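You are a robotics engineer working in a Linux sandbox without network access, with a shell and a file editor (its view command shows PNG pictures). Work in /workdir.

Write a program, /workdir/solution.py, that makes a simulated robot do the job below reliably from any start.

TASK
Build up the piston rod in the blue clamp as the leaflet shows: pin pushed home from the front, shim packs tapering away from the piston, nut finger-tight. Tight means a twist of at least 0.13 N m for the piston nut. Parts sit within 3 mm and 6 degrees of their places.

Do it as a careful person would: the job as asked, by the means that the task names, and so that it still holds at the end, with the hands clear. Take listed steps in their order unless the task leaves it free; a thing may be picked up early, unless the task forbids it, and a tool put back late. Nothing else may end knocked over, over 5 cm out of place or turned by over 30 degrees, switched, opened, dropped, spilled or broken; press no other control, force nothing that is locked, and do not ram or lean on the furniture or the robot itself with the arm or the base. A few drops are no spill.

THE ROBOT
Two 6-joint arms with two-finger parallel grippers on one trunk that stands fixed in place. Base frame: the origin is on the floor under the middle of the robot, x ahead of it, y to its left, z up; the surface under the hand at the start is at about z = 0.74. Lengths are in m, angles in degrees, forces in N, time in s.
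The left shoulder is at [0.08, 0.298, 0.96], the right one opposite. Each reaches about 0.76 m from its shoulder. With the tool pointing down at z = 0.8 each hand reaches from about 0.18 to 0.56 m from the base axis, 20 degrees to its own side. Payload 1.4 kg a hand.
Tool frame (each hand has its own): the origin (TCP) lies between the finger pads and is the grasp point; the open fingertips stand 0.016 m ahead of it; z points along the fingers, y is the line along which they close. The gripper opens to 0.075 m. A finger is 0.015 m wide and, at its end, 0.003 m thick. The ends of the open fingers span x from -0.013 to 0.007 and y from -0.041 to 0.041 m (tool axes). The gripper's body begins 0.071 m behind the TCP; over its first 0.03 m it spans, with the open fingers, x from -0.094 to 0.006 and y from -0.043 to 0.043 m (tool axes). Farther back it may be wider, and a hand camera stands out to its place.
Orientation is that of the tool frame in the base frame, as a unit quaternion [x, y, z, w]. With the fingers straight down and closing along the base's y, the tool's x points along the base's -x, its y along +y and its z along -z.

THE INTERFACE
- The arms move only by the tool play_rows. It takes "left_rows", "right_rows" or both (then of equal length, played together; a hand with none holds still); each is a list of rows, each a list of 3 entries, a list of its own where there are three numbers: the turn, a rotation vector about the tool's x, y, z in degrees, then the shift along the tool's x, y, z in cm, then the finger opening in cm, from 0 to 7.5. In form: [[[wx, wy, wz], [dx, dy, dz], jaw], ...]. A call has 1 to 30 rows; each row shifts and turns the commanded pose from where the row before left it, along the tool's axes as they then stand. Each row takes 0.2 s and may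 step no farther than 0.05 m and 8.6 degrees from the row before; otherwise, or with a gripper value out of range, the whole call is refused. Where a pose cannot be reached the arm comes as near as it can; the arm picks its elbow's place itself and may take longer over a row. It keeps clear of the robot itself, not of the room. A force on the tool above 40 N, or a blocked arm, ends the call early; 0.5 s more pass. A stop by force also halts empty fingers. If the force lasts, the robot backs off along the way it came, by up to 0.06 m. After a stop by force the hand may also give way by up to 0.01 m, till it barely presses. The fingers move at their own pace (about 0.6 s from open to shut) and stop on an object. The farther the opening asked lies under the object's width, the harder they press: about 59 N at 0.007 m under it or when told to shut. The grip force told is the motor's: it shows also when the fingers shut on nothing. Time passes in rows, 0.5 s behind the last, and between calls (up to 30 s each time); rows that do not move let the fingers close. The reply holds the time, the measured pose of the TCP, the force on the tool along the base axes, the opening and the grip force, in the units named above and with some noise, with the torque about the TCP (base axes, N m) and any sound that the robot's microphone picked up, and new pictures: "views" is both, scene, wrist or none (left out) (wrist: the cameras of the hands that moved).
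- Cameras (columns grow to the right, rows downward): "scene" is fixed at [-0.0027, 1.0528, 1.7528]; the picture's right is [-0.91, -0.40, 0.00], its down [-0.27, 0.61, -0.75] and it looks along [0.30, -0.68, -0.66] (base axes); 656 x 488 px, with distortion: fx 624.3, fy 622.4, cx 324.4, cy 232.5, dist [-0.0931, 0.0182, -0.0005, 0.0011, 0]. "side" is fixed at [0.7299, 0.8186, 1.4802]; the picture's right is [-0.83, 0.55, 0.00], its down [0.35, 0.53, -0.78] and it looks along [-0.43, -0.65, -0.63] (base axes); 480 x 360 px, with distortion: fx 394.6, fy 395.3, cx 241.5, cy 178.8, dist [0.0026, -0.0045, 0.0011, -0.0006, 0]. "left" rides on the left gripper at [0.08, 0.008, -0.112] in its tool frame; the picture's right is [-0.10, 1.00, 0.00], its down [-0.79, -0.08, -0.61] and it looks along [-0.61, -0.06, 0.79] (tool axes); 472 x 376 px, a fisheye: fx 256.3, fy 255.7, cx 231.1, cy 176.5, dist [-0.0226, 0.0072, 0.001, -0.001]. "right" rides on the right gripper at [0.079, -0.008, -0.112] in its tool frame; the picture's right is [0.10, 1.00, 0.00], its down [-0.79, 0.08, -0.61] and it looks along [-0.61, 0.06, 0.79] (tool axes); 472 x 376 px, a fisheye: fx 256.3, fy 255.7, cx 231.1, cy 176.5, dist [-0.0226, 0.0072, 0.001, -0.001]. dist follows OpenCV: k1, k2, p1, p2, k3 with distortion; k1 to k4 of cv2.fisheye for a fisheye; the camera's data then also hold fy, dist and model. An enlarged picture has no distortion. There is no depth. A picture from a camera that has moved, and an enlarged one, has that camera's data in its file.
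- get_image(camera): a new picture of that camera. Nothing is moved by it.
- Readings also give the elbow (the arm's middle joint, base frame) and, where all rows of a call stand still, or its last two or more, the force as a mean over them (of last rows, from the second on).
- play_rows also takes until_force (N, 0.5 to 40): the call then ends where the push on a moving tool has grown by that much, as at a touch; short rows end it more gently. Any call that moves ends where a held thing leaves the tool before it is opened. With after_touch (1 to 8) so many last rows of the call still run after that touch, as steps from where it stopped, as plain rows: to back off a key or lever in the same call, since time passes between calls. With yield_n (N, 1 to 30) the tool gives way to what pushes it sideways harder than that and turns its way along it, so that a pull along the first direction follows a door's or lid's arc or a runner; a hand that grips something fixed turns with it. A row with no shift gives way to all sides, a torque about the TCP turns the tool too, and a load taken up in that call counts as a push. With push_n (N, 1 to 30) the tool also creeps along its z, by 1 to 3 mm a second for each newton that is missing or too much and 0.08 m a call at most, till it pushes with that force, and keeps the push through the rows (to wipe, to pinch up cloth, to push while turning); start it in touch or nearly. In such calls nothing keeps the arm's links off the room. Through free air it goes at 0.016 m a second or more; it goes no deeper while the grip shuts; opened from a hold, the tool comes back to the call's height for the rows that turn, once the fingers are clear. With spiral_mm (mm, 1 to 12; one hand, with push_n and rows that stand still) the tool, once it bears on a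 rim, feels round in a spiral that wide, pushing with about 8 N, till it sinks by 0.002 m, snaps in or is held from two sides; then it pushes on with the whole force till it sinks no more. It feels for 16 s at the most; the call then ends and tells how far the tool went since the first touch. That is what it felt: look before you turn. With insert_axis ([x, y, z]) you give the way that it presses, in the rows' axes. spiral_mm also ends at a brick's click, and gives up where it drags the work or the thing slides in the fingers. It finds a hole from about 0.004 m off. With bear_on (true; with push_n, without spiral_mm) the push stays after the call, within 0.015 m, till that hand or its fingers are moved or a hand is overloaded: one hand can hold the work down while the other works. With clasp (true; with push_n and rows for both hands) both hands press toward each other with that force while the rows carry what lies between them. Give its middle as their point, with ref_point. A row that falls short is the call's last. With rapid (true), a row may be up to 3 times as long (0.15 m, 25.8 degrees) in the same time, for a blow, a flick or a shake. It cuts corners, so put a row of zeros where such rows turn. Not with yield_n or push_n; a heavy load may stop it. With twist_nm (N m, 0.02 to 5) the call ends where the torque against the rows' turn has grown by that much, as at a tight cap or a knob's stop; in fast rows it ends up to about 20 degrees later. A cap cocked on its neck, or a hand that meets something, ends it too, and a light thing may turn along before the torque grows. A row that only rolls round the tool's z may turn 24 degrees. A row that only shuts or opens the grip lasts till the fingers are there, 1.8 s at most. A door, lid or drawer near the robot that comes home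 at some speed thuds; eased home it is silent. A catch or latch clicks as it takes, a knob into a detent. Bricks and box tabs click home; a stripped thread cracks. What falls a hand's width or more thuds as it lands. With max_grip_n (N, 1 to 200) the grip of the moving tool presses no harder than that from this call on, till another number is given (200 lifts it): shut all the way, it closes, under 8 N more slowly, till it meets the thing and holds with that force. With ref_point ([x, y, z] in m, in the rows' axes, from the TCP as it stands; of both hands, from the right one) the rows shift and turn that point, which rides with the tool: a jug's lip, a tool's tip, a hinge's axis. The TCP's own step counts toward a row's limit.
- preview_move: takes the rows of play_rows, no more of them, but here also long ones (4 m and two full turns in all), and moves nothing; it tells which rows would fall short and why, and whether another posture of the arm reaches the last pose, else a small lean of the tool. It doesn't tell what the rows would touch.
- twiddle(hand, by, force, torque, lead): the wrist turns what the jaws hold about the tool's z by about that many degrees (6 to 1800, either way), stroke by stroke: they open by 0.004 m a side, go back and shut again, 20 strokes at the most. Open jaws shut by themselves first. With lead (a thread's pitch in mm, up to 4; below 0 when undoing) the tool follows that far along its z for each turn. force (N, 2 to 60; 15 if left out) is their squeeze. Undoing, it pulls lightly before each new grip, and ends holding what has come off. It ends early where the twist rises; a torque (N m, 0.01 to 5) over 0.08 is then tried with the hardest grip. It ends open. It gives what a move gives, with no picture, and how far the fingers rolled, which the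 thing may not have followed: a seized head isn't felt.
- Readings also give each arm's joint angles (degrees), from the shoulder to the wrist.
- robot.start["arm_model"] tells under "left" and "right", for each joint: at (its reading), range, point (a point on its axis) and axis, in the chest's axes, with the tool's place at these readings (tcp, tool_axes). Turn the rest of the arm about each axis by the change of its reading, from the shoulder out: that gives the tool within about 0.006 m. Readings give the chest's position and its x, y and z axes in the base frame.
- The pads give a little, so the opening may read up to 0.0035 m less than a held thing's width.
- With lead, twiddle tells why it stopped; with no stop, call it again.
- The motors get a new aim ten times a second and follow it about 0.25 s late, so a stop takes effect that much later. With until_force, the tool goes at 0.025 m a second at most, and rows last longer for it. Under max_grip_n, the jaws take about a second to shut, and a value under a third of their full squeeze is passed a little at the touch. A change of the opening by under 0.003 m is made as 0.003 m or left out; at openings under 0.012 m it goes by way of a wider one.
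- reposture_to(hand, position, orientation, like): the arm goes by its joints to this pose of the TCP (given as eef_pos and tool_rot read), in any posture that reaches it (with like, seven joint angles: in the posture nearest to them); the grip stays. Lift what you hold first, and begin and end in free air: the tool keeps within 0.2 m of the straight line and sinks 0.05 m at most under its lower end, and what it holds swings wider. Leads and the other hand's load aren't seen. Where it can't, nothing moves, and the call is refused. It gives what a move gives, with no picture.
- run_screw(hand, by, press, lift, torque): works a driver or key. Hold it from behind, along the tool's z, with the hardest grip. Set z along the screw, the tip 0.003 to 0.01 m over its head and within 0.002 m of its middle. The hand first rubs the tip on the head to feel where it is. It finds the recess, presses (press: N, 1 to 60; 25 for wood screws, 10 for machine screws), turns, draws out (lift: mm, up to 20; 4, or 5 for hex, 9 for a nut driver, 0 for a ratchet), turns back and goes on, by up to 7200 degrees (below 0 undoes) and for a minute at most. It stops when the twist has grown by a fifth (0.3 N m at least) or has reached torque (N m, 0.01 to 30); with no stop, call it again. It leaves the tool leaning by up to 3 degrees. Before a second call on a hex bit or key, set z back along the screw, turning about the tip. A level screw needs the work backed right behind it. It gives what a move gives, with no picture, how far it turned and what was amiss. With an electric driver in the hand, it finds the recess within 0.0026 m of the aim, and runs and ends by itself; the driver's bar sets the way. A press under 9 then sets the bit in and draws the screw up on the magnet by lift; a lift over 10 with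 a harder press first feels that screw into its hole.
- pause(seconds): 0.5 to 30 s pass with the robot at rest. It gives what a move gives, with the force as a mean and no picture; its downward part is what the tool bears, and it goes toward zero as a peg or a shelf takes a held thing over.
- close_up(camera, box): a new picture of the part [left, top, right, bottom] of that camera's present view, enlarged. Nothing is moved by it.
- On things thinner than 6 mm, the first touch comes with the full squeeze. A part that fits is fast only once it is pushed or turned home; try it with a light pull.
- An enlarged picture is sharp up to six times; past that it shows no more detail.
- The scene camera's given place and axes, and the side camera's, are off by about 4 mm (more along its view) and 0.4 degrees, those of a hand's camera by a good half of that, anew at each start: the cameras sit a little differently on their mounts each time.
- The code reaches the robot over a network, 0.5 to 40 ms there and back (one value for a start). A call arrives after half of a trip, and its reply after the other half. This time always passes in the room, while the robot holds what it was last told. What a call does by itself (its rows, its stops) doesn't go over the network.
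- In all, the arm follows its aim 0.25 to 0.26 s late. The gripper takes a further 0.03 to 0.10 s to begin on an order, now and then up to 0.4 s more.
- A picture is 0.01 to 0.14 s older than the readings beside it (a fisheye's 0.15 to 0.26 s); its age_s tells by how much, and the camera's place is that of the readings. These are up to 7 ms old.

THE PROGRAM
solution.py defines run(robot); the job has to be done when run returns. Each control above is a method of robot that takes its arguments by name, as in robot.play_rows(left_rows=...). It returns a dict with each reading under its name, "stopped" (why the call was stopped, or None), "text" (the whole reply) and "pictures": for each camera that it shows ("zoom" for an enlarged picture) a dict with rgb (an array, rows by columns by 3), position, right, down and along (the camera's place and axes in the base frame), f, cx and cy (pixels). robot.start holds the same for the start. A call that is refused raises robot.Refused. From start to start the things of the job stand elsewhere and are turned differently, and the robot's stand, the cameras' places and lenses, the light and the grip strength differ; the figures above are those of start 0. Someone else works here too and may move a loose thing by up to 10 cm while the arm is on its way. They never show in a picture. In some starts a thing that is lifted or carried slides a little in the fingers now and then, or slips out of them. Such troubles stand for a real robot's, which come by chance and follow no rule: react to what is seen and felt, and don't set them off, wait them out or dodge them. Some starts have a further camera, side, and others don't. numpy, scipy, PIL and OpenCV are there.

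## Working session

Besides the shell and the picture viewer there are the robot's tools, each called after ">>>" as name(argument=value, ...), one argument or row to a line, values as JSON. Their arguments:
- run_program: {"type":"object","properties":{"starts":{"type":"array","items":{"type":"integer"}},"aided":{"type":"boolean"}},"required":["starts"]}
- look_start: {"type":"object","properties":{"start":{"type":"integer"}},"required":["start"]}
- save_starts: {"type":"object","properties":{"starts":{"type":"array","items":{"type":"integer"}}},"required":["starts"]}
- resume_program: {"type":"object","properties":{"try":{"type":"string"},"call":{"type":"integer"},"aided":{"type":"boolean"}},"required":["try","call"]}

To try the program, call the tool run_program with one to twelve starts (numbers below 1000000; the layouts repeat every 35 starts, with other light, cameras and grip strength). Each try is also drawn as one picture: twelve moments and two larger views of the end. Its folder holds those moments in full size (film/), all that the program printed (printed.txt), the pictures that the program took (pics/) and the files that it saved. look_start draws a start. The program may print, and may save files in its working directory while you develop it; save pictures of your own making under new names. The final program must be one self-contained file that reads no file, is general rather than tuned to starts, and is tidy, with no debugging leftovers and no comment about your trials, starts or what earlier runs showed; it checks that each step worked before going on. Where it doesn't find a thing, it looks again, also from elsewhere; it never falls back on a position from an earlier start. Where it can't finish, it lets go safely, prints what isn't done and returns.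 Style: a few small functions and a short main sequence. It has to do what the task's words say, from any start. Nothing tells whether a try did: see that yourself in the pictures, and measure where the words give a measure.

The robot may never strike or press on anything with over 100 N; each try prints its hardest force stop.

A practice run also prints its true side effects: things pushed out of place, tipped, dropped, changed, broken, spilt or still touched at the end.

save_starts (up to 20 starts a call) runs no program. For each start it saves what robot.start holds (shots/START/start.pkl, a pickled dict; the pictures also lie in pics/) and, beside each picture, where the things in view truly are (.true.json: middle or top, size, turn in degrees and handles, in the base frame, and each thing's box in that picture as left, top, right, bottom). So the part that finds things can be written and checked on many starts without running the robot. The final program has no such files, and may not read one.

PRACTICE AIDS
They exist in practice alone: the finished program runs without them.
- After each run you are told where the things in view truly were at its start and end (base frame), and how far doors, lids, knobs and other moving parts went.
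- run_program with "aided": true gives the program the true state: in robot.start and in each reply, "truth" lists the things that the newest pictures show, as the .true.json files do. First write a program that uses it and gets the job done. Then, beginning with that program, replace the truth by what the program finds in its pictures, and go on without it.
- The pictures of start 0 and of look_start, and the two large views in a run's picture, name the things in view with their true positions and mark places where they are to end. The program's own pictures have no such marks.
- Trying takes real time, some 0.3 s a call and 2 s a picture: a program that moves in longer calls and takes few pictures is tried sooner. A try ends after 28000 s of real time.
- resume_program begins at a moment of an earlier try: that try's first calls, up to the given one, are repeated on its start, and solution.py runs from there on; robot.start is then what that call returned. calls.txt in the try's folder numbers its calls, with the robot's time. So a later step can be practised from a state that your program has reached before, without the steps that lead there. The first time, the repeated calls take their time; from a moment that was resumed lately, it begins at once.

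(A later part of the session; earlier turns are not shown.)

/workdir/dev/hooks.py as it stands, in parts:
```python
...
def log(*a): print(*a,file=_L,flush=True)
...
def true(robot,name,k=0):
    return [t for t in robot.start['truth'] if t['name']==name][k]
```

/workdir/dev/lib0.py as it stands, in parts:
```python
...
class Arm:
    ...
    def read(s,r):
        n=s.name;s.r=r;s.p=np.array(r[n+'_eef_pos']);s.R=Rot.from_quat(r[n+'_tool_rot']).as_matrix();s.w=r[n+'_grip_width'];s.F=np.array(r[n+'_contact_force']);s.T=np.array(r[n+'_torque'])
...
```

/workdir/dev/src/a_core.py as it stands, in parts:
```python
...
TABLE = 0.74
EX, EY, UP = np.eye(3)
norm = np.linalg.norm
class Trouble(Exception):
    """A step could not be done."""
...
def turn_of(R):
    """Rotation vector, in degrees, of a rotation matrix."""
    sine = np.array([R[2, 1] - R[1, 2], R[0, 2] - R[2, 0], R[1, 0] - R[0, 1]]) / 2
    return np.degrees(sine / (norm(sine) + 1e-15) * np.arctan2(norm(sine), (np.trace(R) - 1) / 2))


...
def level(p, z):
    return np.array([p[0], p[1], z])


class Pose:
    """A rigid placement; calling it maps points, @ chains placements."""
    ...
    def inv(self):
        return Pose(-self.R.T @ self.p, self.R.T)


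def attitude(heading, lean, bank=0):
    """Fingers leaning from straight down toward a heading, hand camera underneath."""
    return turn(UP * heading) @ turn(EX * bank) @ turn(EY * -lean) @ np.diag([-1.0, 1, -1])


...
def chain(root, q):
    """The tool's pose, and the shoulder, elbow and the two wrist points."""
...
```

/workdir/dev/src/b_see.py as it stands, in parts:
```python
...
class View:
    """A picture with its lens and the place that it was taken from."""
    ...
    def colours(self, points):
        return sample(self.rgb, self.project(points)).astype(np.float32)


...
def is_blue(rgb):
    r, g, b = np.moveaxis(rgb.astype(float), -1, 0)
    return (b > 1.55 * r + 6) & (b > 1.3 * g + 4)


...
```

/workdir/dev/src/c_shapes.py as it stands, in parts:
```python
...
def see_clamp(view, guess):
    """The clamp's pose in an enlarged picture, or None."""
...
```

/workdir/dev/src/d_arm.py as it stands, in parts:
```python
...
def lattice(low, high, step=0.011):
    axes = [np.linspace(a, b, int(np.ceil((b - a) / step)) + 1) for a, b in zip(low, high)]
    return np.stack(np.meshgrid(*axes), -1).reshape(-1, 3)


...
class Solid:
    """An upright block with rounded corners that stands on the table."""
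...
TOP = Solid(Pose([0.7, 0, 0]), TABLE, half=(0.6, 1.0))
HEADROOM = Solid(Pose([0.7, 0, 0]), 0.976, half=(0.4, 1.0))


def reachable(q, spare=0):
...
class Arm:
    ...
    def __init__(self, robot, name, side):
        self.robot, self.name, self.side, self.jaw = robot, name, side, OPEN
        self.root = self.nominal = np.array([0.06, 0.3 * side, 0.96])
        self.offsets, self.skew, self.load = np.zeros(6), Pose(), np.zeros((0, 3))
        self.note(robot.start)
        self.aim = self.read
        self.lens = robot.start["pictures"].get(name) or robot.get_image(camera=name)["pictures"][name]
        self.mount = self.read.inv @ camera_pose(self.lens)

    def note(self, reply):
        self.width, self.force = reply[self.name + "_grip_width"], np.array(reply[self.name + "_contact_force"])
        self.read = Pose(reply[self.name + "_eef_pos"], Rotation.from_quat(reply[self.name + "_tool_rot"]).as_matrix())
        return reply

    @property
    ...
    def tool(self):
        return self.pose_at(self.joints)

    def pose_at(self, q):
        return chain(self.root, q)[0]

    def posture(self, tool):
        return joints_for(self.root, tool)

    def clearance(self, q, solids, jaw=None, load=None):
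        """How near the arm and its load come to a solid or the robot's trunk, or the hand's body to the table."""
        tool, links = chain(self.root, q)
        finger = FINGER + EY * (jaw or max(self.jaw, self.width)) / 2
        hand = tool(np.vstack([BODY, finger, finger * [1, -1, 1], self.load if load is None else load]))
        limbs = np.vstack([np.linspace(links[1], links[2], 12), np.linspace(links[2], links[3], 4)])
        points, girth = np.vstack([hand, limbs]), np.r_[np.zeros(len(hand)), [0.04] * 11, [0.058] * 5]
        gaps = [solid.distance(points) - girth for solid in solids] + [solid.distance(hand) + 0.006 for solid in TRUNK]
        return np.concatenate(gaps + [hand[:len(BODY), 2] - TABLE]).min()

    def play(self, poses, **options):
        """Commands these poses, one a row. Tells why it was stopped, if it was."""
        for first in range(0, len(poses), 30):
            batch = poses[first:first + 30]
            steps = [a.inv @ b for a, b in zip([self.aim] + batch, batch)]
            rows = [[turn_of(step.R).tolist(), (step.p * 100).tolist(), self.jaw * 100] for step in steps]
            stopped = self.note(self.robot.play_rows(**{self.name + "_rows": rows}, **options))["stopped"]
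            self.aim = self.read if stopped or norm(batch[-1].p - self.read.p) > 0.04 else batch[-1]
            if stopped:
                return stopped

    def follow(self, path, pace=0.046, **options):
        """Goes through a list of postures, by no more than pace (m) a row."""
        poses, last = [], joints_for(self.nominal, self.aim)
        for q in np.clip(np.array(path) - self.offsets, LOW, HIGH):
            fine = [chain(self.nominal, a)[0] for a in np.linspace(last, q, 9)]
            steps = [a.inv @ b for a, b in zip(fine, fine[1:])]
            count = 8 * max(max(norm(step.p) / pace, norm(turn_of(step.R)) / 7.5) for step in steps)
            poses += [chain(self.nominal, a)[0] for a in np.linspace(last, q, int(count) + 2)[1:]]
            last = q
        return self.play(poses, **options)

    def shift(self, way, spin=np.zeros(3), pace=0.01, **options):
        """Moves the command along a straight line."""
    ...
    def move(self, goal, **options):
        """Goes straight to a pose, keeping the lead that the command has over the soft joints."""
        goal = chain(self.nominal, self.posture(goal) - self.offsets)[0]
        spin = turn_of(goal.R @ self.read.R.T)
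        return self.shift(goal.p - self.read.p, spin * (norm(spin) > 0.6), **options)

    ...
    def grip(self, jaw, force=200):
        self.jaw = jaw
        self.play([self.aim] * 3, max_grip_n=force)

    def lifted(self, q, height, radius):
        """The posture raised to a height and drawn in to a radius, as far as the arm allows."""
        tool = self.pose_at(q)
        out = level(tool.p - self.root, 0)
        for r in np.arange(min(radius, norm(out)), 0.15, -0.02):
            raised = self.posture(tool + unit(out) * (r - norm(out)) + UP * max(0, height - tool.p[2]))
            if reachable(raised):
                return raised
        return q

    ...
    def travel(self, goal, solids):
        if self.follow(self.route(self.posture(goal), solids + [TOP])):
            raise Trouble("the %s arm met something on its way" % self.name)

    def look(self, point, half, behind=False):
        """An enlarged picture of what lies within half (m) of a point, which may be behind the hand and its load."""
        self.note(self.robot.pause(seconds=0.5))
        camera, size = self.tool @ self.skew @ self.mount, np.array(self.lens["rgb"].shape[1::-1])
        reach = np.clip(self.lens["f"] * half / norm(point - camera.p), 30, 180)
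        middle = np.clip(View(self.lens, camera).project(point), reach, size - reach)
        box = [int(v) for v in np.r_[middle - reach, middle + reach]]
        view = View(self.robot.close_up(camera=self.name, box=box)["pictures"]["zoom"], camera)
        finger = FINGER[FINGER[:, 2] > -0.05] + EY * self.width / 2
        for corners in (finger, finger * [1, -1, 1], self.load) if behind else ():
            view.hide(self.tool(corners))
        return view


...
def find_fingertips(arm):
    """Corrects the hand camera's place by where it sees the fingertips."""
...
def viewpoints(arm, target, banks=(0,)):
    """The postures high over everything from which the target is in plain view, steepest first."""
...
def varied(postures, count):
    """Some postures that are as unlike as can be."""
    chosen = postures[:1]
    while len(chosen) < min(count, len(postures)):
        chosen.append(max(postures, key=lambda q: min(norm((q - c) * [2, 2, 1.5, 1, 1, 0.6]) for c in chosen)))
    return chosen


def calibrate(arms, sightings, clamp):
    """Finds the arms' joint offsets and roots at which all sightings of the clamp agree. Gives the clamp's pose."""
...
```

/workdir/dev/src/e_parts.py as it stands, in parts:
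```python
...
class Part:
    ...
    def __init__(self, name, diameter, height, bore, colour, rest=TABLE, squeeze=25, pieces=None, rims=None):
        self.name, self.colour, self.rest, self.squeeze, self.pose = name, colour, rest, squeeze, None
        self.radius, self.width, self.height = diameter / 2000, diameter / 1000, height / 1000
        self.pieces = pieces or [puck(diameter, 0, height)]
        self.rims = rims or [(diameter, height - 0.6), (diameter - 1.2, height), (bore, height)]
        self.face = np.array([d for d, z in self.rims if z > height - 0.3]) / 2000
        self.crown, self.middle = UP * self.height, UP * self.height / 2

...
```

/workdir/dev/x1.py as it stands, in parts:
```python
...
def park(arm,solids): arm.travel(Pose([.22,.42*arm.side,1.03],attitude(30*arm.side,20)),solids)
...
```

```bash
cd /workdir/runs; cat 017*/log.txt 018*/log.txt 019*/log.txt 022*/log.txt 023*/log.txt | grep -E "^(==|seat|tip|in hand|sight)" | sed -e 's/  */ /g' | awk '{printf "%s%s", ($1=="==" ? "\n" : " | "), $0}' | sed -E 's/([0-9]\.[0-9][0-9])[0-9]+/\1/g; s/\]\[[^]]*\]/]/g; s/\[ /[/g' | cut -c1-330
```

```text
== bump washer 0.03 | in hand [0. -0.3 0.3] | tip [3.1 2. 203.1] 0.94 | in hand [0. -0. -0.] | tip [2.9 2.3 203.4] 0.93 | seat [0.5 -2.5 1. ] 0.80
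== bump rubber 0.03 | in hand [-0.3 1. 0.3] | tip [0.5 -1.3 202.6] 0.77 | in hand [-0. -0. -0.] | tip [0.3 -1.8 202.6] 0.83 | seat [1.1 0.3 1.6] 0.86
== end cover 0.06 | in hand [-0.9 0.3 0. ] | tip [2.5 0.6 202.9] 0.97 | in hand [-0.6 -0.2 -0.1] | tip [2.5 0.8 200.7] 0.93 | seat [3.8 -2.6 2.5] 0.68
== seal head 0.07 | in hand [-0.7 -2.3 2.2] | tip [2.5 0.8 203.4] 0.98 | in hand [-0.3 -0.6 -0.2] | tip [3.4 2. 201.5] 0.86 | seat [-2.8 1.2 5.2] 0.84
== rod seal 0.10 | in hand [1.3 0.3 -0.7] | tip [3.6 2.1 203.1] 0.99 | in hand [-0.1 -0.4 -0. ] | tip [3.3 2.3 203.3] 0.93 | seat [-0.3 -1.5 -1.3] 0.47
== seal keeper 0.10 | in hand [0.6 0.1 2. ] | tip [2.3 -2.6 202.3] 0.87 | in hand [0.1 -0. -0.1] | tip [1.8 -2.6 202.1] 0.9 | seat [-0.1 0.7 0. ] 0.83
== spring 0.11 | in hand [-1.4 -0.7 2.5] | tip [2.7 1.3 203.3] 0.96 | in hand [-0.7 0. 0.1] | tip [3.4 2.2 203.3] 0.95 | seat [1. -1.9 -3.1] 0.46
== spring collar 0.14 | in hand [-0.1 0.1 -0.6] | tip [3.5 2.4 203.2] 0.97 | in hand [-0.1 -0. 0. ] | tip [3.2 2.5 203. ] 0.94 | seat [0.6 -2. -0.8] 0.85
== stop plate 0.15 | in hand [-1.3 0.1 -0.5] | tip [1.5 -1.8 202.3] 0.92 | in hand [-0.1 -0. 0. ] | tip [1. -1.5 202.5] 0.92 | seat [0.3 0. -0.1] 0.86
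== small blue shims 0.16 | in hand [1.3 -0.1 1.3] | tip [3.1 2.2 203.2] 0.97 | in hand [0.6 -0.1 -0.2] | tip [3.4 2.5 203.5] 0.93 | seat [0.1 -1.4 -0.6] 0.73
== large blue shims 0.16 | in hand [0.9 -0. -0.2] | tip [2.1 -2.6 202.7] 0.91 | in hand [0.5 0. -0.2] | tip [1. -2.1 202.7] 0.91 | seat [-0. 0.7 -0.2] 0.86
== piston 0.16 | in hand [-0.4 0.3 -0.8] | tip [2.2 3.1 199.5] 0.92 | in hand [0.1 -0. -0. ] | tip [3.2 2.2 203.4] 1.0 | seat [-2.3 0.7 0.3] 0.88
== large silver shims 0.18 | in hand [-0.2 0.1 0.1] | tip [2.3 -2.9 202.6] 0.83 | in hand [0.2 -0. -0.1] | tip [2. -2.6 202.7] 0.91 | seat [-0.1 0.6 -0.8] 0.85
== medium silver shims 0.18 | in hand [0. -0.7 -0.3] | tip [2.3 1.9 203.5] 0.95 | in hand [0.2 -0. -0.2] | tip [2.8 2.5 203.5] 0.95
== medium silver shims 0.18 | sight [3.9 6.1 3.5] 0.91 | sight [-0.5 -1. 0. ] 0.89 | in hand [0.8 0.1 0.2] 0.8 | tip [2.6 1.9 203.5] 0.95 | in hand [0.4 -0.1 -0.1] 0.85 | tip [2. 2.3 203.5] 0.96 | seat [0.4 0.2 -0.3] 0.73
== small silver shims 0.18 | sight [-5.1 0.3 0.5] 0.83 | sight [-0.8 -0.3 -2.2] 0.79
== small silver shims 0.18 | sight [1.5 0.6 -3.1] 0.87 | sight [-0.4 -0.1 -0.5] 0.89 | in hand [-0.1 0. 0.7] 0.93 | tip [0.1 -2.6 203.2] 0.77 | in hand [-0.3 -0. 0.1] 0.95 | tip [-0.7 -2.6 203.2] 0.83 | seat [0.7 0. -0.5] 0.87
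== small black washer 0.18 | sight [4.7 6.7 1.4] 0.89 | sight [-0.7 -1.1 0.4] 0.95 | in hand [0. -0. 0.4] 0.91 | tip [2.2 3.1 203.7] 0.96 | in hand [-0.5 -0. 0.2] 0.92 | tip [1.7 3.5 203.5] 0.89 | seat [1.6 -3. -0.6] 0.76 | sight [1. 7.1 -2.4] 0.94 | sight [-1.7 -1.4 -0.3] 0.95
```

```bash
cd /workdir/dev; python3 - <<'EOF'
s=open('src/d_arm.py').read()
def rep(a,b):
    global s
    assert s.count(a)==1,a
    s=s.replace(a,b)
rep('''        self.offsets, self.skew, self.load = np.zeros(6), Pose(), np.zeros((0, 3))
''','''        self.offsets, self.skew, self.part, self.held = np.zeros(6), Pose(), None, None
''')
rep('''        self.width, self.force = reply[self.name + "_grip_width"], np.array(reply[self.name + "_contact_force"])
        self.read = Pose(reply[self.name + "_eef_pos"], Rotation.from_quat(reply[self.name + "_tool_rot"]).as_matrix())
        return reply
''','''        self.width, self.force, self.torque = (np.array(reply[self.name + key]) for key in ("_grip_width", "_contact_force", "_torque"))
        self.read = Pose(reply[self.name + "_eef_pos"], Rotation.from_quat(reply[self.name + "_tool_rot"]).as_matrix())
        if self.part and (self.width < 0.5 * self.part.width or "left the tool" in (reply.get("stopped") or "")):
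            self.part.dropped, self.part, self.aim = True, None, self.read
            raise Trouble("it slipped out of the fingers")
        return reply

    @property
    def load(self):
        """The corners of the part that is held, in the tool's frame."""
        return self.held(np.vstack(self.part.pieces)[::3]) if self.part else np.zeros((0, 3))
''')
rep('''            rows = [[turn_of(step.R).tolist(), (step.p * 100).tolist(), self.jaw * 100] for step in steps]
''','''            rows = [[turn_of(step.R).round(5).tolist(), (step.p * 100).round(5).tolist(), self.jaw * 100] for step in steps]
''')
rep('''    def follow(self, path, pace=0.046, **options):
        """Goes through a list of postures, by no more than pace (m) a row."""
''','''    def follow(self, path):
        """Goes through a list of postures."""
''')
rep('''max(norm(step.p) / pace, norm(turn_of(step.R)) / 7.5)''','''max(norm(step.p) / 0.046, norm(turn_of(step.R)) / 7.5)''')
rep('''        return self.play(poses, **options)

    def shift''','''        return self.play(poses)

    def shift''')
rep('''        goal = chain(self.nominal, self.posture(goal) - self.offsets)[0]
        spin''','''        goal = self.as_read(goal)
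        spin''')
rep('''    def clearance(self''','''    def as_read(self, tool):
        return chain(self.nominal, self.posture(tool) - self.offsets)[0]

    def clearance(self''')
rep('''    def lifted(self''','''    def release(self, jaw):
        self.part = None
        self.grip(jaw)

    def lifted(self''')
rep('''    def look(self''','''    def park(self, solids):
        home = Pose([0.22, 0.42 * self.side, 1.03], attitude(30 * self.side, 20))
        if norm(self.tool.p - home.p) > 0.04:
            self.travel(home, solids)

    def look(self''')
rep('''HEADROOM = Solid(Pose([0.7, 0, 0]), 0.976, half=(0.4, 1.0))
''','''HEADROOM = Solid(Pose([0.7, 0, 0]), 0.976, half=(0.4, 1.0))
UNKNOWN = Solid(Pose([0.6, 0, 0]), 0.95, half=(0.4, 1.0))
''')
s=s.rstrip('\n')+'''


def rough_clamp(pictures):
    """Where the largest blue thing stands."""
    grid = lattice([0.25, -0.2, 0.785], [0.7, 0.25, 0.785], 0.003)
    grid = grid.reshape(-1, len(np.unique(grid[:, 0])), 3)
    votes = sum(cv2.blur(is_blue(View(picture).colours(grid)).astype(np.float32), (17, 19)) for picture in pictures.values())
    return Pose(level(grid[np.unravel_index(votes.argmax(), votes.shape)], TABLE))


def measure_arms(arms, clamp):
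    """Lets each arm view the clamp from all round, and calibrates by that. Gives the clamp's pose."""
    sightings = []
    for arm in arms:
        fingers_seen, count = False, len(sightings)
        for q in varied([q for q in viewpoints(arm, clamp(UP * 0.03), (0, 15, -15)) if abs(q[5]) < 70], 8):
            arm.travel(arm.pose_at(q), [UNKNOWN])
            fingers_seen = fingers_seen or find_fingertips(arm)
            view = arm.look(clamp(UP * 0.03), 0.115)
            seen = see_clamp(view, clamp)
            if seen:
                sightings.append((arm, arm.joints - arm.offsets, view.pose.inv @ seen))
                clamp = calibrate(arms, sightings, clamp)
        arm.park([UNKNOWN])
        #~ log('cal',arm.name,fingers_seen,len(sightings)-count,clamp.p,arm.offsets.round(1))
        if len(sightings) < count + 3:
            raise Trouble("the clamp was not found")
    #~ log('cal worst',np.max([abs(np.r_[e(UP*.03)*1000-UP*30,turn_of(e.R)]) for e in [clamp.inv@arm.pose_at(q+arm.offsets)@arm.skew@arm.mount@seen for arm,q,seen in sightings]],0).round(1))
    return clamp


'''
open('src/d_arm.py','w').write(s)

s=open('src/e_parts.py').read()
rep('''        self.name, self.colour, self.rest, self.squeeze, self.pose = name, colour, rest, squeeze, None
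''','''        self.name, self.colour, self.rest, self.squeeze = name, colour, rest, squeeze
        self.pose, self.dropped = None, False
''')
open('src/e_parts.py','w').write(s)
EOF
git -C /workdir status 2>/dev/null | head -2; mkdir -p old; cp src/g_job.py old/g_job_ctx5.py; python3 - <<'EOF'
import json
for s in (0,14,16):
    for f in ('scene',):
        j=json.load(open(f'/workdir/shots/{s}/pics/000_{f}.true.json'));print({k:v for k,v in j.items() if k!='things'})
print(j['things'][0])
EOF
ls /workdir/runs/028_start16 | grep -v -E "pkl|jpg"; cat /workdir/runs/028_start16/printed.txt | head -5
```

```text
{'time_s': 0.0}
{'time_s': 0.0}
{'time_s': 0.0}
{'name': 'eyed piston rod', 'centre': [0.544, 0.411, 0.852], 'size': [0.024, 0.02, 0.204], 'yaw': -107.0, 'tilt': 0, 'foot_top_z': [0.75, 0.954], 'box': [512, 182, 545, 253]}
calls.txt
clamp.pk
film
film.png
log.txt
pics
printed.txt
solution.py
```

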